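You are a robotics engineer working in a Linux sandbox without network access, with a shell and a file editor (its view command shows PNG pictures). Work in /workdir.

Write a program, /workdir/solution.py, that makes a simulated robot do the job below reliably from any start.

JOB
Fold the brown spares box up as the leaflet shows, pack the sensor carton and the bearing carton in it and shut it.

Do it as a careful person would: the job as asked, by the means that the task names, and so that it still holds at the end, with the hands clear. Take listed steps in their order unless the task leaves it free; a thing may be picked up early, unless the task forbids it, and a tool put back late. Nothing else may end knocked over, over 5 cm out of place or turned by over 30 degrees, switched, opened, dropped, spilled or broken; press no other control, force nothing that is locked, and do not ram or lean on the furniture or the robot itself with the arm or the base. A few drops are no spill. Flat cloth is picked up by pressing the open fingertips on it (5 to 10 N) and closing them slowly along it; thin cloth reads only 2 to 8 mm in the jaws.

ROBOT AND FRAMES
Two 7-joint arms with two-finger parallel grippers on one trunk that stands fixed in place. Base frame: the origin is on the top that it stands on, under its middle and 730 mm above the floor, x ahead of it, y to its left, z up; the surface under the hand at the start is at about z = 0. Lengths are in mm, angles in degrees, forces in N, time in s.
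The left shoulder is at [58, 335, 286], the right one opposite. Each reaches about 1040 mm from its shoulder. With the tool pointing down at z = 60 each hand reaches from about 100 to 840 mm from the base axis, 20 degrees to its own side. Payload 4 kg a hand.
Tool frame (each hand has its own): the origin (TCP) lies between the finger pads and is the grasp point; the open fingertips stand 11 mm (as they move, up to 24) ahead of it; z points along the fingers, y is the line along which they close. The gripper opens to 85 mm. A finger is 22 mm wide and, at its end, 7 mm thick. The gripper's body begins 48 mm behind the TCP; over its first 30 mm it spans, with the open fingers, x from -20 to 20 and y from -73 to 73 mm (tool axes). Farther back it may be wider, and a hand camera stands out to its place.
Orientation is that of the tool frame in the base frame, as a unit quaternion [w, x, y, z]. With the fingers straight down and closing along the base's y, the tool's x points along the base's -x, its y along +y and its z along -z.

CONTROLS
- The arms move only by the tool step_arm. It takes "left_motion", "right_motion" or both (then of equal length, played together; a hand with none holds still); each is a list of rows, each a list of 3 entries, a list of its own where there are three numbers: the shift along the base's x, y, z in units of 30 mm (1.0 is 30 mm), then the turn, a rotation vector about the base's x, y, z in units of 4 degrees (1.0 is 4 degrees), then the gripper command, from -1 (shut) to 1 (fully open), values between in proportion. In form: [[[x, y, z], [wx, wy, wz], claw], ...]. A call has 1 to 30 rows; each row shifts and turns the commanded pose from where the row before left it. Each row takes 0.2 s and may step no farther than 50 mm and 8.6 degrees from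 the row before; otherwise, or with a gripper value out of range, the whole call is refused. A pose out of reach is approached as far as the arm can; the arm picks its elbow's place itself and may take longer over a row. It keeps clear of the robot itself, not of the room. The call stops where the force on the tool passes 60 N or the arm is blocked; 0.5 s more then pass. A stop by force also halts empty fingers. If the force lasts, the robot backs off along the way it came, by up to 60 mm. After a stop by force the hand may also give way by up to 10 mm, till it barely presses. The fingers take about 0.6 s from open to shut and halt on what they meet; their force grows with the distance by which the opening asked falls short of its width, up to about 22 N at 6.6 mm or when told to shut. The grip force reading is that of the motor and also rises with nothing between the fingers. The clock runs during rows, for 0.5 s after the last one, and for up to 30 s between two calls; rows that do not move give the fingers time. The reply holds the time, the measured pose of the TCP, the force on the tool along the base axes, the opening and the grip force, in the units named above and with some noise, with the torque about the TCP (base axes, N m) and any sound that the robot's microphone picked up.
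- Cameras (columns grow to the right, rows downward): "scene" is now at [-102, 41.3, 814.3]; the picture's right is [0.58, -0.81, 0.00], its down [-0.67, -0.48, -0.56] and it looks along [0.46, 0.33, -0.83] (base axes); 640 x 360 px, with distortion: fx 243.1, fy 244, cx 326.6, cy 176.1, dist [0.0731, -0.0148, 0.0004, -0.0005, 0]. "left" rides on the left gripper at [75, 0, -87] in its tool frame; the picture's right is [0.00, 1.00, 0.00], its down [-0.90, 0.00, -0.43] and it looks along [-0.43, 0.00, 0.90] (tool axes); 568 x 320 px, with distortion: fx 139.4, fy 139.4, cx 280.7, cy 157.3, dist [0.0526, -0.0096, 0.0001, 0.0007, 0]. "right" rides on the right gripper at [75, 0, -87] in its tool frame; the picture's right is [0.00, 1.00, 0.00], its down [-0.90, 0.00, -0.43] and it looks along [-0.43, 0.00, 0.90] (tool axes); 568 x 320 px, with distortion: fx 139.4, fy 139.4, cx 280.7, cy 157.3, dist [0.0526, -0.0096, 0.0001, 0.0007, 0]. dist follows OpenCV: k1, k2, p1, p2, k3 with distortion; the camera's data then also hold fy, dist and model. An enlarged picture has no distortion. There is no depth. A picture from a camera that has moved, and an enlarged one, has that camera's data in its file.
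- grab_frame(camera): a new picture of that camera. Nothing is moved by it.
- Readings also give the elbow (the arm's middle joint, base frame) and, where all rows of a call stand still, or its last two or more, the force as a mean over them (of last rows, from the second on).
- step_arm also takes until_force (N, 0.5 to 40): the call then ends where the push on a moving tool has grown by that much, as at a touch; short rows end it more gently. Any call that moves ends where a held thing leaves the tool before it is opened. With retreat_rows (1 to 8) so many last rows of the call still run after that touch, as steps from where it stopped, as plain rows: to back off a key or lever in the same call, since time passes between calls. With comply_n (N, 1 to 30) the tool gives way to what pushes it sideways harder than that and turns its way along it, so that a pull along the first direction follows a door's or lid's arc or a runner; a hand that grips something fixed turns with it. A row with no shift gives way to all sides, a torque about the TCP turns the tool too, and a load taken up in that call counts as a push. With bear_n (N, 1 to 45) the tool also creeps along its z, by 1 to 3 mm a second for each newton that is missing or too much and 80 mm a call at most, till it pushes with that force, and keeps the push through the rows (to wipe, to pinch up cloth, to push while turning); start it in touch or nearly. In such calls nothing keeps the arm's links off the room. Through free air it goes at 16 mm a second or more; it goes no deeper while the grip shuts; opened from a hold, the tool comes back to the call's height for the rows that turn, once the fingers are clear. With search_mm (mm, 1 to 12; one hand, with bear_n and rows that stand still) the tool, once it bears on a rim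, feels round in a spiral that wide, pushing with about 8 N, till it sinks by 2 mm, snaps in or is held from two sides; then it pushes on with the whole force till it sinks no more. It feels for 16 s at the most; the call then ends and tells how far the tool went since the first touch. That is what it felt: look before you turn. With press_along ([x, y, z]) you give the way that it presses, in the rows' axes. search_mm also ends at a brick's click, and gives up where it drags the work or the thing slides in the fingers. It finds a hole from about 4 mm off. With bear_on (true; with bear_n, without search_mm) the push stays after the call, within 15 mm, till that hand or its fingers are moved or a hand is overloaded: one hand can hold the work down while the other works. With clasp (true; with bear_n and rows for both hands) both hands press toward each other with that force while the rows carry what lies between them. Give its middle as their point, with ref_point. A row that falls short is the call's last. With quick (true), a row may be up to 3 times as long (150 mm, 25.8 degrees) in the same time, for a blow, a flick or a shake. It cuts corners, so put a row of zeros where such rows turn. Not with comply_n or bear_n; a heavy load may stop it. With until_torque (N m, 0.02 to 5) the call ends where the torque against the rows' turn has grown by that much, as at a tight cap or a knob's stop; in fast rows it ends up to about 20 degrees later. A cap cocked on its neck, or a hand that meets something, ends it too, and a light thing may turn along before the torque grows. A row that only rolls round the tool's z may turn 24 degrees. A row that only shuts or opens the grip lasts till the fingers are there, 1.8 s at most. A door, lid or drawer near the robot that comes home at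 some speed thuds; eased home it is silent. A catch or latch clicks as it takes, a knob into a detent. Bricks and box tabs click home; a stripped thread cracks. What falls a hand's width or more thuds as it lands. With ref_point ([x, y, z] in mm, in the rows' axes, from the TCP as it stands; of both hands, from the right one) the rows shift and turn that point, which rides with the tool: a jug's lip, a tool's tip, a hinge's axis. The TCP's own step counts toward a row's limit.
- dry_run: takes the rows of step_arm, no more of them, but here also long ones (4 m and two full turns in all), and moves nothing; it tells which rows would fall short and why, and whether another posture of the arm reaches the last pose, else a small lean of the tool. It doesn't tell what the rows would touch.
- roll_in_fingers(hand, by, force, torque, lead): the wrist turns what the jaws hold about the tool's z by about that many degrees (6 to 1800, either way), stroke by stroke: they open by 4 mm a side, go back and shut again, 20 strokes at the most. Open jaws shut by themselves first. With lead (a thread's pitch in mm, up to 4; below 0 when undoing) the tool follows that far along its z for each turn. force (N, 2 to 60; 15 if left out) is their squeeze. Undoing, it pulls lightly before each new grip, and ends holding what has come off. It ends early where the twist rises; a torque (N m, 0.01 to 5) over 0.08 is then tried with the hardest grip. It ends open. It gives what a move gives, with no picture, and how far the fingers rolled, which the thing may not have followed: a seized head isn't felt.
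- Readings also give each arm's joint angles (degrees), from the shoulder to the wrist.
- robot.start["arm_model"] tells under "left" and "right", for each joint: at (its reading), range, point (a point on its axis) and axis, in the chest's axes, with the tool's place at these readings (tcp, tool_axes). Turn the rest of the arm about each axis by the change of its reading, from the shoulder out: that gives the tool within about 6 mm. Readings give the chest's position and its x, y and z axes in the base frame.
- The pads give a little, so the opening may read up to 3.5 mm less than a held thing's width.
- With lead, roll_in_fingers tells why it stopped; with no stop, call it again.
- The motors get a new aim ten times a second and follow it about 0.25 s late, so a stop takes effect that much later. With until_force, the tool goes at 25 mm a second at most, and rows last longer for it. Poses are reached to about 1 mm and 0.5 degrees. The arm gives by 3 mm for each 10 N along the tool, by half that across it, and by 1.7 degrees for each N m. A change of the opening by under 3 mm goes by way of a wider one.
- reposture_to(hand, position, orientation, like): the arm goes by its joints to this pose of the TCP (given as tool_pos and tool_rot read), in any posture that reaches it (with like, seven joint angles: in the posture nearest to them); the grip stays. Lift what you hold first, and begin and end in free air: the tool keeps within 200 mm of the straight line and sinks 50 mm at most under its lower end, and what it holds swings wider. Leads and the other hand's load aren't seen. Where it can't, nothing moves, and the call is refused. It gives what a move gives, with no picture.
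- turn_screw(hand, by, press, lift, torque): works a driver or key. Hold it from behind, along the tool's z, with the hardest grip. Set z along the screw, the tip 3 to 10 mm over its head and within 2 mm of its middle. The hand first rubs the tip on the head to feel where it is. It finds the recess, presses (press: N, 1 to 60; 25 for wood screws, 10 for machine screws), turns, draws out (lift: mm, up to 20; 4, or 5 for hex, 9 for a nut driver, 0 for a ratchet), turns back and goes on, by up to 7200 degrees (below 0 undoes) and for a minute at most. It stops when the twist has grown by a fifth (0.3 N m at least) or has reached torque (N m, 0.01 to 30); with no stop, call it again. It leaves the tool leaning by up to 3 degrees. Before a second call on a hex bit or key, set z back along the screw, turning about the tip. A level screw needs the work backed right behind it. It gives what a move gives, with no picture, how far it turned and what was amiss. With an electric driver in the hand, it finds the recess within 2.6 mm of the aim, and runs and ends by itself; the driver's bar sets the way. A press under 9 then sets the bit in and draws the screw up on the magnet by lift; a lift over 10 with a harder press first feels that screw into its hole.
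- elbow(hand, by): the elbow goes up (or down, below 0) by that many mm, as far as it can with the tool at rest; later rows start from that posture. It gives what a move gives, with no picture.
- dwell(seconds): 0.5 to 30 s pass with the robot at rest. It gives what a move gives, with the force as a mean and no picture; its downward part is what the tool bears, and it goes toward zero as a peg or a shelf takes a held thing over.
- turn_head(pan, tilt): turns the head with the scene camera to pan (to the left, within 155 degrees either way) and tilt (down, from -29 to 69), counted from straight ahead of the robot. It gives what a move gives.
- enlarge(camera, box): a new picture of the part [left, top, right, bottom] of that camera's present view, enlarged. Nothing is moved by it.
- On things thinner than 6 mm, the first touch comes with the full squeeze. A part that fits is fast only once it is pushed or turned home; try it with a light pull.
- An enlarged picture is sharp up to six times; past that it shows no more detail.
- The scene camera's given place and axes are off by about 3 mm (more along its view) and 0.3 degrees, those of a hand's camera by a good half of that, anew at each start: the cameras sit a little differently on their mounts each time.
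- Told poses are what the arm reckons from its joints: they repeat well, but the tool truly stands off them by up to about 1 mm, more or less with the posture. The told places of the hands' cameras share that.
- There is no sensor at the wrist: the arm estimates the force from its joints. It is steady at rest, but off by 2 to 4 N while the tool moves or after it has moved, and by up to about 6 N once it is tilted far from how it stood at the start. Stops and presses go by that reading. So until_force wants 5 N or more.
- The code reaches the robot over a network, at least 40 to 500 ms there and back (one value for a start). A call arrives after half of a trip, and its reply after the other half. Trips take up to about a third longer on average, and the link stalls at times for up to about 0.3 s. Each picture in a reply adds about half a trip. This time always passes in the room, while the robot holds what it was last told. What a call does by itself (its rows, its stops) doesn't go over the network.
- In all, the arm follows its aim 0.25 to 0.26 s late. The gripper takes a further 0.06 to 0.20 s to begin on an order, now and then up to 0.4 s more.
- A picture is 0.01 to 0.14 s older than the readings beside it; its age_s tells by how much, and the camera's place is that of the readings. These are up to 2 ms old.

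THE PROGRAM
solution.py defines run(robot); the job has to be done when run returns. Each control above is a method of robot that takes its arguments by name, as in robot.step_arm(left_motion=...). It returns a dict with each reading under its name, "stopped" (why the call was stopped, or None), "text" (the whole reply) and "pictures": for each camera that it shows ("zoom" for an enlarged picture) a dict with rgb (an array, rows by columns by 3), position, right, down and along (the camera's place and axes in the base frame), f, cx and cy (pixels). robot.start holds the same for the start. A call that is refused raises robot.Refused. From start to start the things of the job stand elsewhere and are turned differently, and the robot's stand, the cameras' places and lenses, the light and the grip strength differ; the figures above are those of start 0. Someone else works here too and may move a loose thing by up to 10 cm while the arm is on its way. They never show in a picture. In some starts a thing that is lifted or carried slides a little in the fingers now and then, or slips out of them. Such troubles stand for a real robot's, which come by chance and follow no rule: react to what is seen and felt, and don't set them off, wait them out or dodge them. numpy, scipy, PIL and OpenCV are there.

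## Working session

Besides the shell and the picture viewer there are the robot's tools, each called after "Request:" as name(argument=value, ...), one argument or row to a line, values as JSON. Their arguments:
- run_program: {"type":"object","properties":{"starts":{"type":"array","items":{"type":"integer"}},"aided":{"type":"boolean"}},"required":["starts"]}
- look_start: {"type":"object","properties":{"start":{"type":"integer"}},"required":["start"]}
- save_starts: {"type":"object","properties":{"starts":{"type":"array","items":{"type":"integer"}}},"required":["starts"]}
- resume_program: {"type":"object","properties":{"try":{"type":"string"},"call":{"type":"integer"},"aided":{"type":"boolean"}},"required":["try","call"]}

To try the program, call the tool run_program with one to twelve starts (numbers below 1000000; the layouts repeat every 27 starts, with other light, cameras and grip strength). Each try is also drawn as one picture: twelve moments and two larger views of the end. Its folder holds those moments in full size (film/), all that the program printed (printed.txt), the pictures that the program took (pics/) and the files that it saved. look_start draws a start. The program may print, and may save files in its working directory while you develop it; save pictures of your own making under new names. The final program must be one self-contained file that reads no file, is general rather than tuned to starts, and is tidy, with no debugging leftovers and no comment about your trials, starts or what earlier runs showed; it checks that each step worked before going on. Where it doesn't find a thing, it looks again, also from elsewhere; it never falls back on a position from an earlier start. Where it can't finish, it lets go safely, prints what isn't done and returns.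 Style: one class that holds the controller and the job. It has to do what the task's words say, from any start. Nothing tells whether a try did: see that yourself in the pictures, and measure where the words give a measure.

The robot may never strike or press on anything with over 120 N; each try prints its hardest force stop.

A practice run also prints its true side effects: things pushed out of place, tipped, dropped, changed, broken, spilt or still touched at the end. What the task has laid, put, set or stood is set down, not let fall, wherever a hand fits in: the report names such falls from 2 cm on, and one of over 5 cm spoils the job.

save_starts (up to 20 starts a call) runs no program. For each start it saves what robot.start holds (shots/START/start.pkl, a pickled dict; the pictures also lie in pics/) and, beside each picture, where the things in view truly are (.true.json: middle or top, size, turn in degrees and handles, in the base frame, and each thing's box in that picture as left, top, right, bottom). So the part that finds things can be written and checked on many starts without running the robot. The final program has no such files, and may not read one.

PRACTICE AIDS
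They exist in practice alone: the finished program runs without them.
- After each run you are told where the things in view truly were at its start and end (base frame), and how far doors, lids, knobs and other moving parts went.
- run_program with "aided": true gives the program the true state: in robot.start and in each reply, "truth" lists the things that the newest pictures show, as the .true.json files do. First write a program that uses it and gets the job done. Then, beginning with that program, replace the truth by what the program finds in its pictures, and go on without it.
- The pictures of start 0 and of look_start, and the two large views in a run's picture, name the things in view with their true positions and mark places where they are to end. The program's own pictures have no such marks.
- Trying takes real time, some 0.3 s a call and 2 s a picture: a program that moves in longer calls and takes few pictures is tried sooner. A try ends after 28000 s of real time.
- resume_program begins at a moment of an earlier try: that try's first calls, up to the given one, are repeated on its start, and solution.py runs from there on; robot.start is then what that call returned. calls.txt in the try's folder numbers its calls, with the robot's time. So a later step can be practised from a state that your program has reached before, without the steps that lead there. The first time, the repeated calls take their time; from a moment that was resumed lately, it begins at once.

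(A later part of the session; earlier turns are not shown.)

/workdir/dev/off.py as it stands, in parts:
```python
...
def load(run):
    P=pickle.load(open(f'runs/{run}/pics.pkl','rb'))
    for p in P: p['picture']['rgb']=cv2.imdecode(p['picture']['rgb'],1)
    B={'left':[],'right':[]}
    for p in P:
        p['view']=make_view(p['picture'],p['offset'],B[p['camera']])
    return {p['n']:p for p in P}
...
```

```bash
cd /workdir && sed -n 520,729p dev/parts/c_job.py; cat dev/hooks.py
```

```text
            return self.at(hinge + swing @ (wing - axes[:, 2] * back), swing @ axes, [0, 0, 0], opening)

        self.travel({'right': on_wing(0, 45, 36)}, 110)
        self.go('right', on_wing(0), step=15)
        self.grip('right', 0)
        lifted = self.width('right') > 1.5 and self.go('right', *map(on_wing, range(3, 60, 3)))
        if lifted:
            self.wait(3)
        self.grip('right', 30)
        position, tool = self.aim['right']
        self.go('right', (position - 45 * tool[:, 2], None, None))

    def behind_lid(self, wall):
        """The right finger under the lid's far edge, with the lid in line with the back wall."""
        axes = attitude(90, (-10, np.interp(wall, [10, 45], [19, 25])))
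        point = on_lid(-30, wall, 0, 124.5) - 25 * np.array([0, sin(25), cos(25)])
        if wall == 0:
            point = [-30, 251, 8]
        return self.at(point, axes, toe(axes, V), 0)

    def against_lid(self, wall, lid, along, lean=25, share=0, opening=0):
        """The right finger on the lid's outside. With share the hand turns from side-on to closing along V."""
        axes = attitude(90 - 90 * share, (12 * share - 12, lean))
        normal = np.array([0, sin(wall + lid), -cos(wall + lid)])
        facing = np.clip(20 * normal @ axes, -1, 1)
        contact = [-FINGER_HALF_WIDTH * facing[0], -(6 + opening / 2) * facing[1], finger_length(opening)]
        return self.at(on_lid(20 * share - 30, wall, lid, along), axes, contact, opening)

    def raise_back_wall(self):
        wrists = [('right', (-86, 358)), ('right', (20, 294))]
        self.slide_to(self.best_place((385, 255, 105), (self.table_edge - 135, self.table_edge - 70), wrists, 15))
        for _ in range(4):
            if not self.angles['back wall']:
                self.lift_lid()
            else:
                self.travel({'right': self.behind_lid(0)}, 170)
                self.go('right', *map(self.behind_lid, range(10, 66, 5)), step=10)
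                self.go('right', self.against_lid(75, 5, 90), self.against_lid(85, 8, 75), self.against_lid(93, 12, 60), step=8)
                self.wait(5)
                self.go('right', self.against_lid(75, 0, 85), *map(self.behind_lid, range(60, 19, -10)), step=15)
            self.look('right', [{'back wall': angle} for angle in (0, 15, 25, 37, 45, 53)], 220)
            if self.angles['back wall'] > 30:
                self.unpinch()
                return
        raise RuntimeError('the back wall does not stay up')

    # --------------------------------------------------------------- packing

    def in_box(self, pose, margin):
        u, v, _ = unplace(self.box, np.array([pose[0], pose[1], 0]))
        return abs(u) < 85 + margin and abs(v) < 62 + margin

    def locate(self, name):
        """Measures a carton from straight above, after finding it from farther up if need be."""
        overviews = [(320, 480, 340), (330, 330, 280), (220, 600, 260), (400, 200, 280)]
        for _ in range(10):
            near = self.cartons.pop(name, None)
            if near is not None:
                outward = near[:2] - SHOULDER['left'][:2]
                spot = SHOULDER['left'][:2] + outward * max(1, 240 / np.linalg.norm(outward))
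                axes = attitude(azimuth(outward), reachable_lean('left', spot - 20 * outward / np.linalg.norm(outward)))
                self.travel({'left': touching([*spot, 245], axes, CAMERA, OPEN)}, 130)
                view = self.close_view('left', self.view('left'), np.array([*near[:2], 20]), 110)
            elif overviews:
                spot = np.array(overviews.pop(0), float)
                self.travel({'left': (spot, attitude(0), 0)}, 200)
                view = self.close_view('left', self.view('left'), spot * [1, 1, 0], 0.7 * spot[2])
            else:
                break
            carton = find_carton(view, name, CARD if near is not None and self.in_box(near, 0) else 0)
            if carton:
                self.cartons[name] = carton.pose
                if near is not None and carton.misfit < 9 and np.linalg.norm(carton.pose[:2] - near[:2]) < 15:
                    return carton.pose
        raise RuntimeError(f'the {name} is not to be seen')

    def draw_out(self, name, pose):
        """Slides a carton that is too near the arm's column to be gripped forward, alongside the box."""
        aside = max(pose[1] - SHOULDER['left'][1], 120)
        end = SHOULDER['left'][:2] + [np.sqrt((WRIST_NEAREST + 35) ** 2 - aside ** 2), aside]
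        count = int(np.linalg.norm(end - pose[:2]) // 6) + 2
        self.stroke({'left': [np.array([*point, CARTONS[name][2]]) for point in np.linspace(pose[:2], end, count)]})
        self.cartons[name] = np.array([*end, pose[2]])

    def pick(self, name, pose):
        """Grips a carton across its length. False if it has been moved or the grip missed."""
        length = CARTONS[name][0]
        outward = azimuth(pose[:2] - SHOULDER['left'][:2])
        axes, opening = attitude(outward + (pose[2] - outward) % 180 - 90), min(OPEN, length + 20)
        height = 5 + CARD * self.in_box(pose, 0)

        def over(rise):
            return touching([*pose[:2], height + rise], axes, [0, 0, finger_length(length - 6)], opening)

        self.travel({'left': over(55)}, 110)
        again = find_carton(self.close_view('left', self.view('left'), np.array([*pose[:2], 20]), 120), name)
        if again and np.linalg.norm((again.pose - pose)[:2]) > 12:
            self.cartons[name] = again.pose
            return False
        self.go('left', over(25), step=15)
        if self.go('left', over(0), step=5, until_force=10):
            self.grip('left', 0)
            if abs(self.width('left') - length + 1.5) < 5:
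                self.carrying = name
                return True
            self.grip('left', opening)
        self.shift('left', [0, 0, 60])
        return False

    def put(self, name):
        """Carries the carton low to the box, lifts it over the side and sets it down on the floor."""
        length, _, _, _, v = CARTONS[name]
        axes, level = attitude(-90), self.aim['left'][0][2]
        start = unplace(self.box, self.aim['left'][0])
        legs = [(self.at([0, v, level + 66], axes, [0, 0, 0]), level + 66)]
        if start[0] > 200:
            legs.insert(0, (self.at([195, np.clip(start[1], -40, 60), level + 36], axes, [0, 0, 0]), level + 36))
        for goal, height in legs:
            if not self.go('left', *self.route('left', goal, height), step=25) or self.width('left') < length - 10:
                break
        else:
            self.shift('left', [0, 0, -40], step=10)
            self.shift('left', [0, 0, -30], step=3, until_force=7)
        if self.width('left') > length - 10 and self.aim['left'][0][2] > level + 30:
            raise RuntimeError(f'the way of the {name} is blocked')
        self.grip('left', min(OPEN, length + 12))
        self.carrying = None
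        self.shift('left', [0, 0, 70], step=20)

    def pack(self, name):
        for _ in range(9):
            self.look('left', height=190)
            pose = self.locate(name)
            u, v, _ = unplace(self.box, carton_corners(name, pose)).T
            if abs(u).max() < 76 and -52 < v.min() and v.max() < 57:
                return
            if np.linalg.norm(pose[:2] - SHOULDER['left'][:2]) < WRIST_NEAREST:
                self.draw_out(name, pose)
            elif self.pick(name, pose):
                self.put(name)
                self.cartons[name] = self.measured('left')[0]
        raise RuntimeError(f'the {name} could not be set into the box')

    # -------------------------------------------------------------- shutting

    def astride(self, lid, back=0):
        """One right finger behind the back wall and the other on the lid."""
        slope = 90 - lid
        axes = attitude(0, (0, slope + np.degrees(np.arcsin((12 * cos(slope) - 1.5 * sin(slope)) / OPEN))))
        return self.at([-10, 68 + back, 38], axes, [0, OPEN / 2 * np.sign(axes[1, 1]), finger_length(OPEN)], OPEN)

    def on_flap(self, lid, flap, along=25, off=CARD / 2):
        """Both left fingertips on the outside of the flap."""
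        slope = 90 + lid + flap
        point = on_lid(0, 90, lid, 124.5, 0) + [0, along * cos(slope) + off * sin(slope), along * sin(slope) - off * cos(slope)]
        return self.at(point, attitude(-90, (0, -20)), [-FINGER_HALF_WIDTH, 0, finger_length(OPEN)], OPEN)

    def lower_lid(self):
        """The left hand steadies the box while the right one stands the back wall up and tips the lid forward."""
        self.travel({'left': self.at([0, -61, 62], attitude(-90, (0, -35)), [-FINGER_HALF_WIDTH, 0, finger_length(OPEN)], OPEN)})
        self.bear('left', 12)
        self.look('right', height=220)
        self.travel({'right': self.behind_lid(20)}, 220)
        self.go('right', *map(self.behind_lid, range(25, 66, 5)), step=12)
        self.go('right', *[self.against_lid(*way) for way in ((80, 8, 85), (92, 15, 70), (92, 35, 65, 22), (92, 48, 65, 22))], step=7)
        self.go('right', *[self.against_lid(91, 48, 65, 22 + 8 * share, share) for share in np.linspace(0, 1, 13)])
        self.go('right', *[self.against_lid(91, 48, 65 + 20 * share, 30, 1, OPEN * share) for share in np.linspace(0, 1, 9)])
        self.go('right', self.astride(52, 6), self.astride(54), step=6, twist=3)
        self.go('right', self.astride(62), twist=2)
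        self.release([0, -35, 25])

    def tuck_flap(self):
        """The left hand bends the flap in behind the front wall, and the right one presses the lid home."""
        self.go('left', self.on_flap(62, 55, off=25), self.on_flap(62, 55), step=12)
        self.go('left', *[self.on_flap(62, flap) for flap in range(60, 126, 5)], step=4)
        lids = np.linspace(63, 75, 7)
        self.move({'left': [self.on_flap(lid, 124, 22) for lid in lids], 'right': [self.astride(lid) for lid in lids]})
        self.shift('left', [0, -30, 15], step=6)
        self.shift('left', [40, -20, 60])
        for lid in (80, 85, 90):
            self.go('right', self.astride(lid), self.astride(lid), twist=2)
            if self.force('right')[2] > 15:
                break
        self.wait(5)
        self.go('right', self.astride(74), self.astride(74, 12), step=3, twist=2)
        self.shift('right', [0, 60, 130], step=15)

    def is_shut(self):
        """Looks at the lid from the side, where its slope shows against the table."""
        states = [{'back wall': 88, 'lid': 92, 'flap': 90, 'left wing': 90, 'right wing': 90}]
        states += [{'back wall': wall, 'lid': lid, 'flap': 60, 'left wing': 95, 'right wing': 95}
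                   for wall, lid in ((87, 80), (84, 70), (75, 62), (62, 55), (52, 45), (50, 25), (45, 0))]
        self.look('right', states, 250)
        self.travel({'left': self.at([170, 30, 160], attitude(-90), [0, 0, 0], 0)}, 160)
        result = self.fit([self.view('left')], states)
        return result and result.angles['back wall'] + result.angles['lid'] > 172

    def shut(self):
        for _ in range(3):
            self.look('left', height=220)
            self.lower_lid()
            self.tuck_flap()
            self.wait(3)
            if self.is_shut():
                return
        raise RuntimeError('the lid does not stay shut')


def run(robot):
    BoxPacker(robot).run()


# ---------------------------------------------------------------- development only
import pickle, traceback
np.set_printoptions(precision=1, suppress=True, linewidth=200)
RESCUE = False
TRUE = {n: 'brown spares box ' + n.replace('left', 'R_').replace('right', 'left').replace('R_', 'right').replace('wing', 'lid wing').replace('flap', 'lid flap') for n in PANELS if n != 'base' and 'tab' not in n}
ABBR = lambda n: ''.join(w[0] for w in n.split()).upper() if ' ' in n else n[:3].upper()


class Dev(BoxPacker):
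    def __init__(self, robot):
        self.T = {}; self.file = open('log.txt', 'w', buffering=1); self.pics = []; self.n = 0; self.records = []; self.depth = 0
        super().__init__(robot); self.note(robot.start)

    def note(self, reply):
        for t in reply.get('truth') or []:
            old = self.T.get(t['name']); self.T[t['name']] = t
            if old and t['name'] in ('brown spares box', *CARTONS) and np.linalg.norm(np.subtract(t['centre'], old['centre'])) > 12 and not self.carrying:
                self.log('   moved', t['name'], old['centre'], t['centre'], [f.name for f in traceback.extract_stack() if f.name in vars(BoxPacker)][1:3])

    def log(self, *a):
        print(f"{self.n:4d} {self.reading['time_s']:4.0f}s", *a, file=self.file)

    def call(self, control, **kw):
        r = super().call(control, **kw); self.n += 1; self.note(r)
        extra = [l[:170] for l in r['text'].split('\n') if not l.startswith(('left_', 'right_', 'chest', 'head pan', 'time_s', 'left joints', 'right joints', 'stops so'))]
        if extra and control in ('step_arm', 'elbow'): self.log('   >>', extra)
        if 'left_elbow' in r: self.records.append(dict(n=self.n, box=None if self.box is None else np.array(self.box), text=extra, stack=[f.name for f in traceback.extract_stack() if f.name in vars(BoxPacker)],
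                                                     **{k: r[k] for k in r if k.startswith(('left_', 'right_'))}))
        if control in ('grab_frame', 'enlarge'):
            self.pics.append(dict(n=self.n, control=control, camera=kw['camera'], picture={k: (cv2.imencode('.png', v)[1] if k == 'rgb' else v) for k, v in list(r['pictures'].values())[0].items()},
                                  box=None if self.box is None else np.array(self.box), angles=dict(self.angles), true=self.truepose(), trueangles=self.trueangles(), offset=self.camera_offset[kw['camera']].copy(),
                                  cartons={c: self.T.get(c) for c in CARTONS}, stack=[f.name for f in traceback.extract_stack() if f.name in vars(BoxPacker)]))
        return r

    def truepose(self):
        b = self.T.get('brown spares box')
        if not b: return None
        P, Q = [(0, 0)], [b['centre'][:2]]
        for n, p in (('left side', (86.3, 0)), ('right side', (-86.3, 0)), ('front wall', (0, -66.5)), ('back wall', (0, 66.5))):
            if TRUE[n] in self.T: P.append(p); Q.append(self.T[TRUE[n]]['pivot'][:2])
        P, Q = np.pad(np.array(P, float), ((0, 0), (0, 1))), np.array(Q); x0 = np.array([*b['centre'][:2], b['yaw']])
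        ok = np.linalg.norm(place(x0, P)[:, :2] - Q, axis=1) < 2.2
        return least_squares(lambda x: np.r_[(place(x, P[ok])[:, :2] - Q[ok]).ravel(), x[2] - b['yaw']], x0).x

    def trueangles(self): return {n: self.T[t]['now'] for n, t in TRUE.items() if t in self.T}

    def err(self, pose):
        t = self.truepose()
        return np.array([*unplace(t, np.array([*pose[:2], 0]))[:2], wrap(pose[2] - t[2])]) if t is not None else np.zeros(3)

    def state(self):
        t = self.truepose()
        return '' if t is None else ' '.join(f'{ABBR(n)}={a:.0f}' for n, a in self.trueangles().items() if abs(a) > 1.5) + f" @{t} t{self.T['brown spares box']['tilt']}"

    def fit(self, views, guesses=({},)):
        before = dict(self.angles); r = super().fit(views, guesses); self.pics[-1]['guesses'] = guesses
        chosen = {ABBR(n): a for n, a in self.angles.items() if a != before[n]}
        self.log('   fit', self.pics[-1]['camera'], 'FAILED' if not r else f'err {self.err(r.pose)} share {r.share:.2f}', chosen or '', '|', self.state())
        if RESCUE and self.T:
            true = self.trueangles(); keys = set().union(*guesses)
            best = min(({**before, **g} for g in guesses), key=lambda a: sum(abs(a[k] - true.get(k, a[k])) for k in keys))
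            if not r and np.linalg.norm(self.err(self.box)) > 15: return r
            if not r or best != self.angles or np.linalg.norm(self.err(r.pose)) > 4.5:
                self.log('   RESCUE', {ABBR(k): best[k] for k in keys}); t = self.truepose(); t[2] = self.box[2] + wrap(t[2] - self.box[2])
                self.box, self.angles = t, best
                return SimpleNamespace(pose=t, angles={**best, **true})
        return r

    def survey(self):
        super().survey(); self.log('   table edge', self.table_edge, 'cartons err', [(self.cartons[c][:2] - self.T[c]['centre'][:2]) if c in self.cartons and c in self.T else c in self.cartons for c in CARTONS],
            'shirt', [q[:2] for q in self.T.get('orange t-shirt', {'corners': []})['corners']])

    def locate(self, name):
        try: pose = super().locate(name)
        except RuntimeError:
            if not (RESCUE and self.T): raise
            self.log('   RESCUE carton'); t = self.T[name]; return np.array([*t['centre'][:2], t['yaw']])
        t = self.T.get(name)
        if t: self.log('   carton', name, 'err', pose[:2] - t['centre'][:2], f"{(pose[2] - t['yaw'] + 90) % 180 - 90:.1f}", 'true', t['centre'], t['tilt'], 'in box', unplace(self.truepose(), np.array(t['centre'])))
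        return pose


def _wrap(name):
    method = getattr(Dev, name)
    def wrapped(self, *a, **k):
        short = [x if isinstance(x, (str, int)) else '.' for x in a]
        r = method(self, *a, **k)
        self.log(name, *short, '->', r, ' '.join(f"{h[0]}:F{np.array(self.reading[h + '_force'])} w{self.width(h)}" for h in HANDS), '|', self.state())
        return r
    setattr(Dev, name, wrapped)


for _n in 'best_place is_shut draw_out drag calibrate hold pinch slide_to bite sweep fold fold_ear square_side roll_front lock_front lift_lid raise_back_wall pick put lower_lid tuck_flap shut'.split(): _wrap(_n)


def run(robot):
    job = Dev(robot)
    try:
        (globals().get('RESUME') or Dev.run)(job)
    except Exception:
        print(traceback.format_exc()[-900:]); job.log(traceback.format_exc())
    finally:
        job.log('offsets', job.camera_offset); print('END', job.reading['time_s'], job.state())
        pickle.dump(job.pics, open('pics.pkl', 'wb')); pickle.dump(job.records, open('arms.pkl', 'wb'))
```

```bash
cd /workdir && cat dev/parts/a_geometry.py dev/parts/b_vision.py; ls runs | tail -40
```

```text
"""Folds the flat spares box, packs the two cartons in it and shuts the lid.

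Box frame: the origin is the middle of the base, U runs across the box and V
from its front towards the lid. The box is worked on with its front pointing
away from the robot, so that +U is the left hand's side. Lengths are in mm,
angles in degrees, forces in N. A hinge angle is 0 where the card lies flat.
"""
import re
from types import SimpleNamespace

import cv2
import numpy as np
from scipy.optimize import least_squares
from scipy.spatial.transform import Rotation

U, V, UP = np.eye(3)
HANDS = ('left', 'right')
OTHER = {'left': 'right', 'right': 'left'}
SIGN = {'left': 1, 'right': -1}

# The robot.
SHOULDER = {'left': np.array([60., 330., 285.]), 'right': np.array([60., -330., 285.])}
WRIST_TO_TIP = 334
WRIST_NEAREST, WRIST_FARTHEST = 252, 720    # from the arm's own column and shoulder
COLUMN_CLEARANCE = 135                      # of the right wrist from the left column
CLEAR_OF_MAST = 45                          # least x of the right wrist
CAMERA = (75, 0, -87)                       # in the tool frame
OPEN = 85
FINGER_HALF_WIDTH = 11
BENCH = (120, 440, 50, 470)                 # x and y limits of what both hands reach
DRAG_GAIN = (1.12, 1.12, 1.8)               # the fingers' x, y and turn for each unit of the blank's
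MAP, MAP_STEP = (80, 640, -100, 800), 4     # limits and grain of the map of the table

# The cartons: length, width, height, rim colour and place along V in the box.
CARTONS = {'sensor carton': (72, 44, 19, 'blue', -23),
           'bearing carton': (50, 40, 20, 'yellow', 28)}

# The blank. Panel: parent, point on the hinge, way to the free edge, corners.
CARD = 3.0
WALL_TOP = 50.5
PANELS = {
    'base': (None, (0, 0), V, [(-86.3, -66.5), (86.3, -66.5), (86.3, 66.5), (-86.3, 66.5)]),
    'front wall': ('base', (0, -66.5), -V, [(-87, -66.5), (87, -66.5), (87, -114.5), (-87, -114.5)]),
    'wall top': ('front wall', (0, -114.5), -V, [(-82.5, -114.5), (82.5, -114.5), (82.5, -121), (-82.5, -121)]),
    'inner wall': ('wall top', (0, -121), -V, [(-82.5, -121), (82.5, -121), (82, -165.5), (-82, -165.5)]),
    'back wall': ('base', (0, 66.5), V, [(-87, 66.5), (87, 66.5), (87, 113.5), (-87, 113.5)]),
    'lid': ('back wall', (0, 113.5), V, [(-82.5, 113.5), (82.5, 113.5), (82.5, 237.5), (-82.5, 237.5)]),
    'flap': ('lid', (0, 238), V, [(-77.5, 237.5), (77.5, 237.5), (65.5, 276), (-65.5, 276)]),
}
FRONT_ROLLED = {'front wall': 89.5, 'wall top': 86, 'inner wall': 94}
FRONT_SPRUNG = {'front wall': 45, 'wall top': 55, 'inner wall': 45}
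FRONT_EAR = np.array([(89.5, -63), (131.5, -63), (131.5, -103), (122, -123), (89.5, -123)])
BACK_EAR = np.array([(89.5, 63), (131.5, 63), (131.5, 98), (122, 117.5), (89.5, 117.5)])
TAB = np.array([(32, -165.5), (65, -165.5), (65, -168.5), (32, -168.5)])
WING = np.array([(82, 119.5), (90, 122), (99, 128), (110, 142), (121, 163), (121, 215), (82, 231)])
for _hand, _k in SIGN.items():
    PANELS[f'{_hand} side'] = ('base', (86.3 * _k, 0), U * _k,
                               np.array([(86.3, -63), (133.5, -63), (133.5, 63), (86.3, 63)]) * (_k, 1))
    PANELS[f'{_hand} front ear'] = (f'{_hand} side', (0, -63), -V, FRONT_EAR * (_k, 1))
    PANELS[f'{_hand} back ear'] = (f'{_hand} side', (0, 63), V, BACK_EAR * (_k, 1))
    PANELS[f'{_hand} tab'] = ('inner wall', (0, -165.5), -V, TAB * (_k, 1))
    PANELS[f'{_hand} wing'] = ('lid', (82 * _k, 0), U * _k, WING * (_k, 1))


# ------------------------------------------------------------------ geometry

def sin(angle):
    return np.sin(np.radians(angle))


def cos(angle):
    return np.cos(np.radians(angle))


def wrap(angle):
    return (angle + 180) % 360 - 180


def azimuth(vector):
    return np.degrees(np.arctan2(vector[1], vector[0]))


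def turn(axis, angle):
    """The rotation about a unit axis."""
    return Rotation.from_rotvec(np.multiply(axis, angle), degrees=True).as_matrix()


def place(pose, points):
    """Points of a thing at (x, y, yaw) in the base frame. Several poses give a table of points."""
    x, y, yaw = np.asarray(pose, float).T[..., None] if np.ndim(pose) > 1 else pose
    u, v, z = np.asarray(points, float).T
    across = x + u * cos(yaw) - v * sin(yaw)
    return np.stack([across, y + u * sin(yaw) + v * cos(yaw), z + 0 * across], -1)


def unplace(pose, points):
    return (points - np.array([pose[0], pose[1], 0])) @ turn(UP, pose[2])


def attitude(camera, lean=(0, 0)):
    """A downward tool with its camera at that azimuth and its wrist leaning that way."""
    return turn(np.cross(UP, [lean[0], lean[1], 0]), 1) @ turn(UP, camera) @ np.diag([1., -1., -1.])


def camera_and_lean(axes):
    """The inverse of attitude()."""
    back = -axes[:, 2]
    level = np.hypot(back[0], back[1])
    lean = back[:2] / max(level, 1e-9) * np.degrees(np.arctan2(level, back[2]))
    return azimuth(turn(np.cross(UP, [*lean, 0]), -1) @ axes[:, 0]), lean


def finger_length(opening):
    """How far the fingertips stand ahead of the TCP."""
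    return np.sqrt(57.5 ** 2 - (opening / 2 - 5.5) ** 2) - 33.3


def touching(point, axes, contact=None, opening=None):
    """The goal (TCP, axes, opening) that brings a contact point of the tool, by default its tip, to a point."""
    contact = [0, 0, finger_length(opening or 0)] if contact is None else contact
    return np.asarray(point, float) - axes @ contact, axes, opening


def reachable_lean(hand, tip, lean=(0, 0)):
    """That lean, changed as far as it takes to keep the wrist within the arm's range."""
    wrist = tip[:2] + WRIST_TO_TIP * np.radians(lean) - SHOULDER[hand][:2]
    radius = np.linalg.norm(wrist)
    missing = np.clip(radius, WRIST_NEAREST + 8, WRIST_FARTHEST - 20) - radius
    return lean + np.degrees(missing / WRIST_TO_TIP) * wrist / radius


def pressing_on(hand, point):
    """The goal at which the shut fingers press on a point of a thing hard enough to slide it."""
    axes = attitude(0, reachable_lean(hand, point, [0, 12 * SIGN[hand]]))
    corner = FINGER_HALF_WIDTH * abs(axes[2, 0]) + 6 * abs(axes[2, 1])
    return touching(point + UP * (corner - 5), axes, opening=0)


def toe(axes, facing):
    """The lowest corner of that broad face of the shut fingers which looks against facing."""
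    return [-FINGER_HALF_WIDTH * np.sign(axes[:, 0] @ facing),
            -6 * np.clip(20 * axes[2, 1], -1, 1), finger_length(0)]


def on_lid(u, wall, lid, along, off=CARD / 2):
    """A point on the outside of the lid, that far along it from its hinge."""
    slope = wall + lid
    return np.array([u, 66.5 + 47 * cos(wall) + along * cos(slope) + off * sin(slope),
                     CARD / 2 + 47 * sin(wall) + along * sin(slope) - off * cos(slope)])


def slabs(angles):
    """The corners of every panel in the box frame, as [face, corner, xyz]."""
    frames, result = {None: (np.eye(3), np.zeros(3))}, []
    for name, (parent, hinge, outward, corners) in PANELS.items():
        axes, origin = frames[parent]
        hinge = np.array([*hinge, CARD / 2])
        bend = turn(np.cross(outward, UP), angles.get(name, 0))
        axes, origin = frames[name] = axes @ bend, origin + axes @ (hinge - bend @ hinge)
        result.append(np.array([[(u, v, z) for u, v in corners] for z in (0, CARD)]) @ axes.T + origin)
    return result


def footprint(angles, margin):
    """Points on the table that ring the box at a margin."""
    plan = np.zeros((800, 800), np.uint8)
    for slab in slabs(angles):
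        cv2.fillConvexPoly(plan, cv2.convexHull((slab.reshape(-1, 3)[:, :2] + 400).astype(np.int32)), 1)
    near = cv2.distanceTransform(1 - plan, cv2.DIST_L2, 3) <= margin
    ring = cv2.findContours(near.astype(np.uint8), cv2.RETR_EXTERNAL, cv2.CHAIN_APPROX_NONE)[0][0]
    return np.pad(ring[::14, 0] - 400., ((0, 0), (0, 1)))


def table_grid(x0, x1, y0, y1, step):
    """Points on the table, as [x, y, xyz]."""
    x, y = np.meshgrid(np.arange(x0, x1 + step / 2, step), np.arange(y0, y1 + step / 2, step), indexing='ij')
    return np.stack([x, y, np.zeros_like(x)], -1).astype(float)


def map_cells(points):
    """The column and row of points in the map of the table."""
    return (points[..., 1::-1] - [MAP[2], MAP[0]]) / MAP_STEP


def carton_corners(name, pose):
    length, width, *_ = CARTONS[name]
    return place(pose, np.array([(1, 1, 0), (1, -1, 0), (-1, -1, 0), (-1, 1, 0)]) * (length / 2, width / 2, 0))
# -------------------------------------------------------------------- vision

def project(view, points):
    rays = (points - view.position) @ view.matrix.T
    return rays[..., :2] / np.maximum(rays[..., 2:], 1)


def back_project(view, pixels, height):
    rays = np.pad(pixels, ((0, 0), (0, 1)), constant_values=1) @ np.linalg.inv(view.matrix).T
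    return view.position + rays * (height - view.position[2]) / rays[:, 2:]


def sample(image, pixels):
    """The image at a table of pixel positions, NaN outside it."""
    return cv2.remap(image, pixels.astype(np.float32), None, cv2.INTER_LINEAR, borderValue=np.nan)


def peak(values, width):
    """The most frequent value."""
    bins = np.arange(-1, 2, 0.01)
    counts = np.histogram(values, bins)[0].astype(np.float32)
    return bins[np.argmax(cv2.GaussianBlur(counts[None], (0, 0), width / 0.01))] + 0.005


def make_view(picture, offset, balances):
    """An undistorted picture, with maps of its colours relative to the table's and the card's.

    Balances lists these two colours as the camera has seen them so far; a whole picture adds to it.
    """
    lens = np.array([[picture['f'], 0, picture['cx'] - 0.5],
                     [0, picture.get('fy', picture['f']), picture['cy'] - 0.5], [0, 0, 1]])
    rgb = cv2.undistort(np.asarray(picture['rgb'], np.float32), lens, picture.get('dist'))
    rgb = cv2.GaussianBlur(rgb, (0, 0), 0.6)
    axes = np.array([picture[key] for key in ('right', 'down', 'along')])
    view = SimpleNamespace(position=picture['position'] + offset @ axes, axes=axes, matrix=lens @ axes)
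    red, green, blue = np.log(rgb + 2).transpose(2, 0, 1)
    unknown = np.where(rgb.max(2) < 0.2 * np.percentile(rgb, 95), np.nan, 0).astype(np.float32)
    clipped_red = np.clip((rgb[..., 0] - 230) / 20, 0, 1) * np.maximum(0, blue + 1.65 * (green - blue) - red)
    warmth, greenness = red + clipped_red - blue + unknown, green - (red + blue) / 2 + unknown
    if picture.get('dist') is not None or not balances:
        bench = project(view, table_grid(*BENCH, 4))
        warm, tint = sample(warmth, bench), sample(greenness, bench)
        table = peak(warm[warm < np.nanpercentile(warm, 10) + 0.25], 0.02)
        card = peak(np.append(warm[(warm > table + 0.3) & (warm < table + 0.85)], table + 0.5), 0.03)
        balances.append((table, card, np.nanmedian(tint[abs(warm - table) < 0.1])))
    table, card, tint = np.nanmedian(balances, 0).tolist()
    view.brightness = green + unknown
    view.warmth = (warmth - table) / (card - table)
    view.card = np.clip(np.minimum(view.warmth, (1.9 - view.warmth) / 0.45), 0, 1)
    view.blue = (table - warmth) / 0.3
    view.yellow = np.minimum((greenness - tint - 0.06 * view.warmth) / 0.07, view.warmth / 0.25)
    return view


def silhouette(view, pose, angles, scale=1):
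    mask = np.zeros(np.multiply(view.card.shape, scale), np.uint8)
    for slab in slabs(angles):
        pixels = (project(view, place(pose, slab.reshape(-1, 3))) + 0.5) * scale - 0.5
        cv2.fillConvexPoly(mask, cv2.convexHull(np.round(pixels * 8).astype(np.int32)), 1, shift=3)
    return mask.astype(np.float32)


def search_box(views, angles, area, yaws, step):
    """The pose on a grid at which the panels lie on card and the ring round them does not."""
    inside = np.vstack([slab[1].mean(0) + share * (slab[1] - slab[1].mean(0))
                        for slab in slabs(angles) for share in (0.45, 0.85)])
    ring = footprint(angles, 12)
    weights = np.r_[np.full(len(inside), 1 / len(inside)), np.full(len(ring), -1 / len(ring))]
    centres = table_grid(*area, step).reshape(-1, 1, 3)
    best = (-np.inf, None)
    for yaw in yaws:
        points = centres + place((0, 0, yaw), np.vstack([inside, ring]))
        scores = sum(np.nan_to_num(sample(view.card, project(view, points)) - 0.5) for view in views) @ weights
        best = max(best, (scores.max(), (*centres[scores.argmax(), 0, :2], yaw)), key=lambda entry: entry[0])
    return np.array(best[1])


def edge_weights():
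    """Rows that mix the panels' corners into points along their edges, and into the edges' directions."""
    flat = slabs({})
    corners = np.eye(sum(slab.size // 3 for slab in flat))
    points, directions, first = [], [], 0
    for face in (face for slab in flat for face in slab):
        for i, j in enumerate(np.roll(np.arange(len(face)), -1)):
            count = int(np.linalg.norm(face[j] - face[i]) // 7)
            for share in (np.arange(count) + 0.5) / max(count, 1):
                points.append(corners[first + i] * (1 - share) + corners[first + j] * share)
                directions.append(corners[first + j] - corners[first + i])
        first += len(face)
    return np.array(points), np.array(directions)


EDGE_POINTS, EDGE_DIRECTIONS = edge_weights()


def all_corners(pose, angles):
    return place(pose, np.vstack([slab.reshape(-1, 3) for slab in slabs(angles)]))


def match_outline(view, pose, angles, span):
    """Looks for the card's edge up to span pixels to either side of the expected outline."""
    corners = all_corners(pose, angles)
    points = EDGE_POINTS @ corners
    pixels = project(view, points)
    along = project(view, points + 0.01 * EDGE_DIRECTIONS @ corners) - pixels
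    normals = along[:, ::-1] * [1, -1] / (np.linalg.norm(along, axis=1, keepdims=True) + 1e-9)
    mask = silhouette(view, pose, angles, 4)
    across = np.array([-3.5, -2, -0.5, 0.5, 2, 3.5])[:, None]
    covered = sample(mask, (pixels[:, None] + across * normals[:, None] + 0.5) * 4 - 0.5)
    side = covered[:, :3].sum(1) - covered[:, 3:].sum(1)
    normals *= np.sign(side)[:, None]
    steps = np.arange(-span - 2, span + 2.1, 0.25)
    profile = sample(view.card, np.nan_to_num(pixels[:, None] + steps[:, None] * normals[:, None]))
    seen = (abs(side) > 2.7) & np.isfinite(profile[:, abs(steps) <= 2]).all(1)
    windows = np.lib.stride_tricks.sliding_window_view(profile[seen], 17, axis=1)
    drops = np.nan_to_num(windows[..., :6].mean(2) - windows[..., -6:].mean(2))
    window = windows[np.arange(len(drops)), drops.argmax(1)]
    drop = drops.max(1)
    share = (window.mean(1) - window[:, -6:].mean(1)) / np.maximum(drop, 0.1)
    shift = steps[drops.argmax(1) + 8] + (share - 0.5) * 4.25
    found = (drop > 0.4) & np.isfinite(shift)
    return SimpleNamespace(expected=seen.sum(), weights=EDGE_POINTS[seen][found], normals=normals[seen][found],
                           pixels=(pixels[seen] + shift[:, None] * normals[seen])[found], shift=shift[found])


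def fit_box(views, pose, angles, play=0.01):
    """Fits the pose, the bent hinges and, within its play, the camera's offset to the outline."""
    loose = [name for name, angle in angles.items() if angle not in (0, FRONT_ROLLED.get(name))]
    start = np.array([*pose, 0, 0, 0, *(angles[name] for name in loose)], float)
    spread = np.array([15, 15, 6, play, play, play] + [4] * len(loose))
    values = start

    def unpack(values):
        moved = [SimpleNamespace(position=view.position + values[3:6] @ view.axes, matrix=view.matrix, card=view.card)
                 for view in views]
        return moved, values[:3], {**angles, **dict(zip(loose, values[6:]))}

    def match_all(span):
        moved, *shape = unpack(values)
        return [match_outline(view, *shape, span) for view in moved]

    def residuals(values):
        moved, *shape = unpack(values)
        corners = all_corners(*shape)
        misses = [((project(view, match.weights @ corners) - match.pixels) * match.normals).sum(1)
                  for view, match in zip(moved, matches)]
        return np.concatenate([*misses, (values - start) / spread])

    def loss(squares):
        """Cauchy's loss for the edges, a plain one for the priors."""
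        result = np.array([np.log1p(squares), 1 / (1 + squares), -1 / (1 + squares) ** 2])
        result[0, -len(start):], result[1:, -len(start):] = squares[-len(start):], [[1], [0]]
        return result

    for span in (7, 4, 2):
        matches = match_all(span)
        values = least_squares(residuals, values, loss=loss, f_scale=span / 3, x_scale=spread, max_nfev=10).x
    matches = match_all(2)
    fitting = sum((abs(match.shift) < 1).sum() for match in matches)
    return SimpleNamespace(pose=values[:3], offset=values[3:6], angles=unpack(values)[2],
                           share=fitting / max(sum(match.expected for match in matches), 40))


def find_table_edge(views):
    """The x of the table's front edge: the nearest long step in colour that runs along y."""
    grid = table_grid(300, MAP[1], -150, 650, 2)
    steps = []
    for view in views:
        pixels = project(view, grid)
        light, warmth = sample(view.brightness, pixels), sample(view.warmth, pixels)
        step = np.hypot(light[4:] - light[:-4], 0.5 * (warmth[4:] - warmth[:-4]))
        steps.append(np.where(np.maximum(warmth[4:], warmth[:-4]) < 0.7, step, np.nan))
    steps = np.ma.masked_invalid(np.hstack(steps))
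    profile = np.where(steps.count(1) > 120, np.ma.median(steps, axis=1).filled(0), 0)
    first = np.argmax(profile > 0.4 * profile.max())
    if profile.max() < 4 * np.median(profile):
        return None
    return grid[first + np.argmax(profile[first:first + 6]) + 2, 0, 0]


def map_room(views, edge, cartons):
    """The distance of each cell of the table from the nearest carton or coloured thing, negative inside one."""
    grid = table_grid(*MAP, MAP_STEP)
    taken = np.zeros(grid.shape[:2], np.float32)
    for view in views:
        colour = np.maximum(view.warmth / 1.7, view.blue)
        taken[(sample(colour, project(view, grid)) > 1) & (grid[..., 0] < edge)] = 1
    taken = (cv2.GaussianBlur(taken, (0, 0), 1.5) > 0.4).astype(np.uint8)
    for name, pose in cartons.items():
        cv2.fillConvexPoly(taken, map_cells(carton_corners(name, pose)).round().astype(np.int32), 1)
    return MAP_STEP * (cv2.distanceTransform(1 - taken, cv2.DIST_L2, 5) - cv2.distanceTransform(taken, cv2.DIST_L2, 5))


def has_label(view, top):
    """Whether there is something white in the middle of these corners."""
    pixels = project(view, top.mean(0) + table_grid(-0.3, 0.3, -0.3, 0.3, 0.05)[..., :2] @ (top[[1, 3]] - top[0]))
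    around = project(view, top.mean(0) + np.linspace(1.5, 2.5, 9)[:, None, None] * (top - top.mean(0)))
    light = sample(view.brightness, pixels)
    white = (abs(sample(view.warmth, pixels)) < 0.5) & (light > np.median(np.nan_to_num(sample(view.brightness, around))) - 0.2)
    return white.mean() > 0.25


def find_carton(view, name, floor=0):
    """The labelled patch of the carton's colour that comes nearest to its size, or None.

    A patch is taken both as the top alone and as the top with the sides that face the camera.
    """
    length, width, height, colour, _ = CARTONS[name]
    strength = cv2.resize(np.nan_to_num(getattr(view, colour)), None, fx=3, fy=3)
    found = []
    for level in (0.5, 0.8, 1.2, 1.7, 2.3):
        mask = cv2.morphologyEx((strength > level).astype(np.uint8), cv2.MORPH_CLOSE, np.ones((9, 9), np.uint8))
        for contour in cv2.findContours(mask, cv2.RETR_LIST, cv2.CHAIN_APPROX_SIMPLE)[0]:
            if cv2.contourArea(contour) < 200:
                continue
            top, bottom = (back_project(view, (cv2.convexHull(contour)[:, 0] - 1) / 3, z)[:, :2].astype(np.float32)
                           for z in (floor + height, floor))
            area, common = cv2.intersectConvexConvex(top, bottom)
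            for plan in (top, common) if area > 0 else (top,):
                (x, y), sides, yaw = cv2.minAreaRect(plan)
                misfit = abs(max(sides) - length) + abs(min(sides) - width)
                pose = np.array([x, y, yaw + 90 * (sides[1] > sides[0])])
                if (min(sides) > 0.6 * width and misfit < 45 and 0 < x < MAP[1] and MAP[2] < y < MAP[3]
                        and has_label(view, carton_corners(name, pose) + UP * (floor + height))):
                    found.append(SimpleNamespace(pose=pose, misfit=misfit))
    return min(found, key=lambda carton: carton.misfit, default=None)


037_start6
037_start7
038_start0
038_start18
038_start19
038_start25
038_start5
038_start6
039_start0
040_start0
041_start15
042_start15
043_start15
044_start15
045_start15
046_start27
046_start28
046_start29
046_start30
046_start33
046_start34
046_start35
046_start36
046_start37
046_start39
046_start40
046_start41
047_start37
048_start37
049_start43
049_start44
049_start47
049_start48
049_start49
049_start50
049_start51
049_start52
049_start53
049_start57
050_start50
```

```bash
cd /workdir && ls runs/049_start50 runs/050_start50; head -c 1200 runs/049_start50/calls.txt; echo; ls runs/049_start50/pics | head -8; cat runs/049_start50/pics/$(ls runs/049_start50/pics | grep json | sed -n 10p); grep -c . runs/049_start50/log.txt
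```

```text
runs/049_start50:
calls.txt
film
film.png
log.txt
pics
pics.pkl
printed.txt
solution.py

runs/050_start50:
arms.pkl
calls.txt
film
film.png
log.txt
pics
pics.pkl
printed.txt
solution.py
1 5.4 s step_arm
2 5.6 s grab_frame
3 6.0 s grab_frame
4 10.1 s enlarge
5 13.1 s step_arm
6 14.6 s step_arm
7 19.9 s step_arm
8 22.5 s step_arm
9 22.7 s grab_frame
10 23.1 s grab_frame
11 23.8 s enlarge
12 26.4 s step_arm
13 27.9 s step_arm
14 29.6 s step_arm
15 32.2 s step_arm
16 32.4 s grab_frame
17 32.8 s grab_frame
18 33.4 s enlarge
19 36.8 s step_arm
20 40.6 s step_arm
21 40.8 s grab_frame
22 44.1 s step_arm
23 44.3 s grab_frame
24 48.4 s step_arm
25 48.6 s grab_frame
26 50.4 s step_arm
27 50.7 s grab_frame
28 53.2 s step_arm
29 56.4 s step_arm
30 56.6 s grab_frame
31 62.1 s step_arm
32 62.3 s grab_frame
33 65.6 s step_arm
34 65.8 s grab_frame
35 68.0 s step_arm
36 68.3 s grab_frame
37 70.9 s step_arm
38 71.1 s grab_frame
39 73.3 s step_arm
40 74.6 s step_arm
41 75.6 s step_arm
42 75.8 s grab_frame
43 77.8 s step_arm
44 80.1 s step_arm
45 84.8 s step_arm
46 86.6 s dwell
47 87.7 s step_arm
48 88.6 s step_arm
49 89.6 s step_arm
50 94.7 s step_arm
51 97.4 s step_arm
52 103.2 s dwell
53 105.7 s step_arm
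54 107.0 s step_arm
55 108.8 s step_arm
56 109.0 s grab_frame
57 110.5 s step_arm
58 112.8 s step_arm
59 113.0 s grab_frame
60 115.1 s step_arm
61 116.4 s step_arm
62 117.3 s step_
000_left.json
000_left.png
000_right.json
000_right.png
000_scene.json
000_scene.png
003_left.json
003_left.png
{"position": [392.5, 481.5, 426.5], "right": [0.003, -1.0, 0.0009], "down": [-0.9028, -0.0023, 0.4301], "along": [-0.4301, -0.0021, -0.9028], "f": 139.4, "cx": 280.7, "cy": 157.3, "fy": 139.4, "dist": [0.0526, -0.0096, 0.0001, 0.0007, 0], "model": "radial", "age_s": 0.019}156
```

```bash
cd /workdir && python3 - <<'E'
import pickle,numpy as np
s=pickle.load(open('shots/0/start.pkl','rb'))
for h in ('left','right'):
    m=s['arm_model'][h]
    print(h, {k:(v if k!='joints' else None) for k,v in m.items()} if isinstance(m,dict) else m)
    for j in m.get('joints',[]): print(j)
E
ls shots; grep -l "other arm" runs/049*/log.txt; grep -h -B1 -A1 "other arm" runs/049_start48/log.txt | cut -c1-330
```

```text
left {'at': [-21.57, 20.57, 24.33, 84.52, -8.51, 76.7, -133.44], 'range': [[-175.0, 175.0], [-126.0, 126.0], [-175.0, 175.0], [2.0, 145.0], [-175.0, 175.0], [-117.0, 117.0], [-175.0, 175.0]], 'point': [[60.0, 330.0, -128.3], [58.0, 335.0, 0.0], [124.4, 368.1, 197.0], [197.6, 390.8, 393.1], [341.7, 533.4, 344.3], [412.8, 608.0, 320.1], [413.0, 608.1, 152.6]], 'axis': [[0.0, 0.0, -1.0], [-0.3676, 0.93, 0.0], [0.3267, 0.1291, 0.9363], [-0.6936, 0.7057, 0.1447], [0.6703, 0.7058, -0.2292], [-0.725, 0.6887, 0.0007], [0.0001, 0.0011, -1.0]], 'slides': [False, False, False, False, False, False, False], 'tcp': [413.0, 608.3, 10.6], 'tool_axes': [[-1.0, 0.0015, -0.0001], [0.0015, 1.0, 0.0011], [0.0001, 0.0011, -1.0]]}
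right {'at': [49.26, 24.77, -0.04, 77.82, 0.02, 77.43, 130.75], 'range': [[-175.0, 175.0], [-126.0, 126.0], [-175.0, 175.0], [2.0, 145.0], [-175.0, 175.0], [-117.0, 117.0], [-175.0, 175.0]], 'point': [[60.0, -330.0, -128.3], [64.1, -333.5, 0.0], [126.4, -270.9, 191.1], [179.1, -199.9, 382.1], [307.0, -41.6, 336.6], [374.2, 36.9, 313.5], [374.1, 37.0, 146.1]], 'axis': [[0.0, 0.0, 1.0], [-0.7577, 0.6526, 0.0], [-0.2735, -0.3175, -0.908], [-0.7581, 0.6522, 0.0003], [-0.6364, -0.7399, 0.2181], [-0.7581, 0.6521, 0.0], [0.0002, 0.0003, 1.0]], 'slides': [False, False, False, False, False, False, False], 'tcp': [374.0, 36.9, 4.0], 'tool_axes': [[-1.0, -0.0009, 0.0002], [-0.0009, 1.0, -0.0003], [-0.0002, -0.0003, -1.0]]}
0
1
10
11
12
13
14
15
16
17
18
19
2
20
21
22
23
24
25
26
3
4
5
6
7
8
9
runs/049_start48/log.txt
runs/049_start50/log.txt
runs/049_start51/log.txt
runs/049_start53/log.txt
 254  468s sweep right . . 39 . 115 -> None l:F[-0.2  0.3 27.4] w0.0 r:F[-0.6 -0.6 -2.3] w0.0 | FW=89 WT=93 IW=86 FLA=62 LS=90 LFE=90 LBE=85 LW=102 RS=90 RFE=90 RBE=82 RW=102 @[403.6 266.8  92.2] t0
 255  470s    >> ['right hand out of reach, approached as far as the arm can: row 3 (row 3: the arm would meet the other arm; short by 22.0 mm and 0.0 degrees)']
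 258  474s    fit right err [0.1 0.6 0.3] share 0.96 {'FLA': 61} | FW=89 WT=93 IW=86 FLA=62 LS=90 LFE=90 LBE=85 LW=102 RS=90 RFE=90 RBE=82 RW=102 @[403.6 266.8  92.2] t0
```

```bash
cd /workdir && cat dev/x.py && python3 - <<'E'
import pickle,numpy as np
np.set_printoptions(precision=0,suppress=True,linewidth=200)
for r in pickle.load(open('runs/050_start50/arms.pkl','rb'))[:14]:
    print(r['n'], r['stack'][-3:], np.array(r['left_joint angles']), np.array(r['right_joint angles']), np.array(r['left_tool_pos']))
E
for s in $(seq 0 26); do python3 - <<E
import pickle
s=pickle.load(open('shots/$s/start.pkl','rb')); print($s, s['left_joint angles'], s['left_tool_pos'], s['right_joint angles'])
E
done
```

```text
def RESUME(s):
    s.n = 347; s.box = np.array([383.47, 256.19, 103.97]); s.angles = {'base': 0.0, 'front wall': 89.5, 'wall top': 86.0, 'inner wall': 94.0, 'back wall': 53.0, 'lid': 0.0, 'flap': 61.0, 'left side': 90.0, 'left front ear': 84.0, 'left back ear': 84.0, 'left tab': 0.0, 'left wing': 101.0, 'right side': 90.0, 'right front ear': 84.0, 'right back ear': 84.0, 'right tab': 0.0, 'right wing': 101.0}; s.table_edge = 460.0
    s.camera_offset = {h: np.array(o, float) for h, o in {'left': [-0.09, -1.57, 1.99], 'right': [-0.16, -0.2, 2.76]}.items()}; s.room = np.full((141, 226), 100, np.float32)
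    s.travel({'left': s.at([0, -61, 62], attitude(-90, (0, -35)), [-FINGER_HALF_WIDTH, 0, finger_length(OPEN)], OPEN)})
    s.call('elbow', hand='left', by=150)
    s.call('elbow', hand='right', by=150)
    s.lower_lid(); s.tuck_flap(); s.is_shut()
348 ['travel', 'move', 'call'] [-161.  -60. -140.   78.  -33.   91.   13.] [49. 31. -2. 81.  1. 68. 54.] [456. 275.  64.]
349 ['run', 'call'] [-175.  -54. -168.   79.  -16.   83.   -2.] [49. 31. -2. 81.  1. 68. 54.] [456. 274.  64.]
350 ['run', 'call'] [-175.  -54. -168.   79.  -16.   83.   -2.] [49. 31. -2. 81.  1. 68. 54.] [456. 274.  64.]
351 ['travel', 'move', 'call'] [-169.  -56. -156.   79.  -23.   86.    4.] [49. 31. -2. 81.  1. 68. 54.] [457. 275.  64.]
352 ['lower_lid', 'bear', 'call'] [-169.  -57. -156.   79.  -23.   85.    5.] [49. 31. -2. 81.  1. 68. 54.] [458. 274.  56.]
353 ['travel', 'move', 'call'] [-169.  -57. -156.   79.  -23.   85.    5.] [49. 31. -2. 81.  1. 68. 53.] [458. 274.  56.]
355 ['travel', 'move', 'call'] [-169.  -57. -156.   79.  -23.   85.    5.] [ 86.  39.  -3. 111.  55.  23.  57.] [458. 274.  56.]
356 ['go', 'move', 'call'] [-169.  -57. -156.   79.  -23.   85.    5.] [ 74.  32. -10. 102.  45.  34.  78.] [458. 274.  56.]
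357 ['go', 'move', 'call'] [-169.  -57. -156.   79.  -23.   85.    5.] [ 57.  42. -16.  92.  42.  30.  94.] [458. 274.  56.]
358 ['go', 'move', 'call'] [-169.  -57. -156.   79.  -23.   85.    5.] [78. 45.  8. 85. 28. 35. 38.] [458. 274.  55.]
359 ['go', 'move', 'call'] [-169.  -57. -156.   79.  -23.   85.    5.] [70. 46. -6. 84. 44. 42. 15.] [458. 274.  55.]
360 ['go', 'move', 'call'] [-169.  -57. -156.   79.  -23.   85.    5.] [73. 46. -4. 86. 46. 39.  9.] [459. 274.  55.]
361 ['go', 'move', 'call'] [-169.  -57. -156.   79.  -23.   85.    5.] [73. 46. -3. 86. 46. 39.  9.] [459. 274.  55.]
362 ['go', 'move', 'call'] [-170.  -59. -155.   70.  -23.   92.    4.] [73. 46. -3. 86. 46. 39.  9.] [490. 284.  75.]
0 [-21.6, 20.6, 24.3, 84.5, -8.5, 76.7, -133.4] [413.1, 608.2, 296.2] [49.3, 24.8, 0.0, 77.8, 0.0, 77.4, 130.8]
1 [-20.2, 26.4, 23.5, 86.7, -11.0, 69.2, -134.5] [446.3, 605.5, 238.8] [49.5, 22.0, 3.0, 75.1, -1.2, 82.9, 133.4]
2 [-79.4, 25.1, 15.3, 86.3, -6.8, 69.6, -84.2] [64.6, 801.3, 246.0] [47.0, 21.8, -1.0, 72.7, 0.3, 85.2, 132.1]
3 [-59.1, 26.1, 19.7, 86.2, -9.1, 69.3, -99.7] [208.1, 781.6, 240.9] [52.5, 24.6, 4.4, 71.5, -1.9, 83.9, 131.8]
4 [-57.8, 24.7, 22.0, 82.5, -9.4, 74.6, -99.5] [206.5, 781.0, 272.6] [51.3, 26.4, 0.0, 70.0, -0.1, 83.6, 128.6]
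5 [-57.6, 25.9, 22.3, 85.7, -10.1, 70.4, -98.8] [206.7, 781.4, 247.2] [47.2, 22.5, 0.0, 80.8, 0.0, 76.8, 132.7]
6 [-46.4, 6.5, 28.7, 100.5, -3.3, 73.8, -104.0] [171.3, 661.9, 305.9] [50.6, 27.0, 0.4, 80.0, -0.2, 73.0, 129.8]
7 [-79.3, 25.2, 15.5, 86.6, -7.0, 69.2, -84.1] [65.0, 801.4, 243.8] [48.4, 25.0, -0.3, 82.7, 0.1, 72.3, 131.3]
8 [-15.4, 11.4, 24.9, 105.1, -5.4, 64.7, -137.8] [356.1, 543.3, 252.9] [47.2, 22.0, 0.6, 82.1, -0.2, 75.9, 133.4]
9 [-80.6, 5.0, 10.3, 95.6, -0.9, 79.5, -89.1] [62.5, 677.1, 338.0] [52.5, 24.6, 4.1, 69.3, -1.9, 86.2, 131.4]
10 [-23.2, 24.8, 23.2, 86.9, -10.1, 70.4, -132.1] [425.8, 620.7, 251.2] [52.2, 29.5, 0.6, 79.8, -0.3, 70.7, 128.4]
11 [-7.7, 5.7, 26.5, 94.7, -2.4, 80.3, -145.5] [361.4, 512.3, 341.0] [52.9, 27.5, 2.0, 74.3, -0.9, 78.2, 129.1]
12 [-15.8, 28.2, 25.6, 85.2, -12.6, 69.5, -136.8] [470.8, 586.8, 234.1] [47.5, 23.8, -0.4, 82.8, 0.2, 73.4, 132.0]
13 [-13.3, 17.9, 26.6, 91.2, -8.3, 72.8, -138.8] [417.6, 559.1, 282.3] [52.1, 28.7, 1.0, 79.6, -0.5, 71.7, 128.9]
14 [1.8, 17.8, 38.5, 82.8, -11.0, 83.2, -143.3] [446.4, 513.9, 337.1] [47.4, 25.0, -0.7, 85.3, 0.4, 69.8, 131.9]
15 [-58.8, 24.3, 20.5, 81.0, -8.5, 76.3, -100.4] [206.9, 780.9, 283.2] [48.4, 24.4, -0.1, 81.0, 0.1, 74.5, 131.5]
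16 [-80.6, 24.5, 13.6, 84.9, -5.9, 71.2, -85.1] [64.8, 801.5, 256.6] [50.3, 28.3, -1.2, 80.2, 0.6, 71.5, 128.5]
17 [-89.0, 23.2, 0.9, 81.2, -0.4, 75.5, -90.0] [64.6, 800.6, 284.5] [49.0, 23.4, 1.0, 76.7, -0.4, 80.0, 131.9]
18 [-75.7, 24.5, 20.4, 81.4, -8.6, 75.7, -83.5] [70.0, 805.2, 279.4] [49.3, 22.2, 2.2, 73.8, -0.8, 83.9, 132.8]
19 [-22.7, 24.5, 19.7, 82.1, -8.3, 74.8, -137.1] [447.2, 604.9, 274.6] [48.9, 21.3, 2.5, 73.5, -0.9, 85.2, 133.6]
20 [-22.0, 24.4, 21.9, 82.7, -9.2, 74.6, -135.4] [442.0, 609.2, 274.0] [49.4, 25.9, 0.0, 81.1, 0.0, 73.0, 130.6]
21 [-80.1, 24.8, 14.3, 85.5, -6.3, 70.5, -84.8] [64.9, 801.6, 251.8] [52.2, 26.8, 1.2, 70.8, -0.6, 82.4, 128.9]
22 [-81.0, 5.0, 9.8, 96.1, -1.0, 78.9, -89.1] [63.4, 677.4, 335.1] [47.4, 21.5, 0.3, 75.8, -0.1, 82.6, 132.9]
23 [-81.3, 5.0, 9.4, 96.4, -0.8, 78.6, -89.2] [62.0, 677.0, 333.6] [48.7, 25.5, 1.0, 86.0, -0.5, 68.5, 132.3]
24 [-73.9, 26.3, 23.2, 85.9, -10.7, 70.1, -81.4] [68.9, 805.4, 244.3] [46.9, 21.4, -0.2, 75.1, 0.0, 83.5, 132.8]
25 [28.7, 8.7, 53.2, 93.7, -7.1, 81.1, -154.7] [408.2, 429.9, 342.0] [51.9, 28.2, 0.5, 77.3, -0.3, 74.5, 128.6]
26 [-57.0, 25.5, 23.2, 84.7, -10.3, 72.0, -98.5] [206.3, 780.9, 256.7] [51.8, 26.5, 0.4, 68.0, -0.2, 85.4, 128.6]
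```

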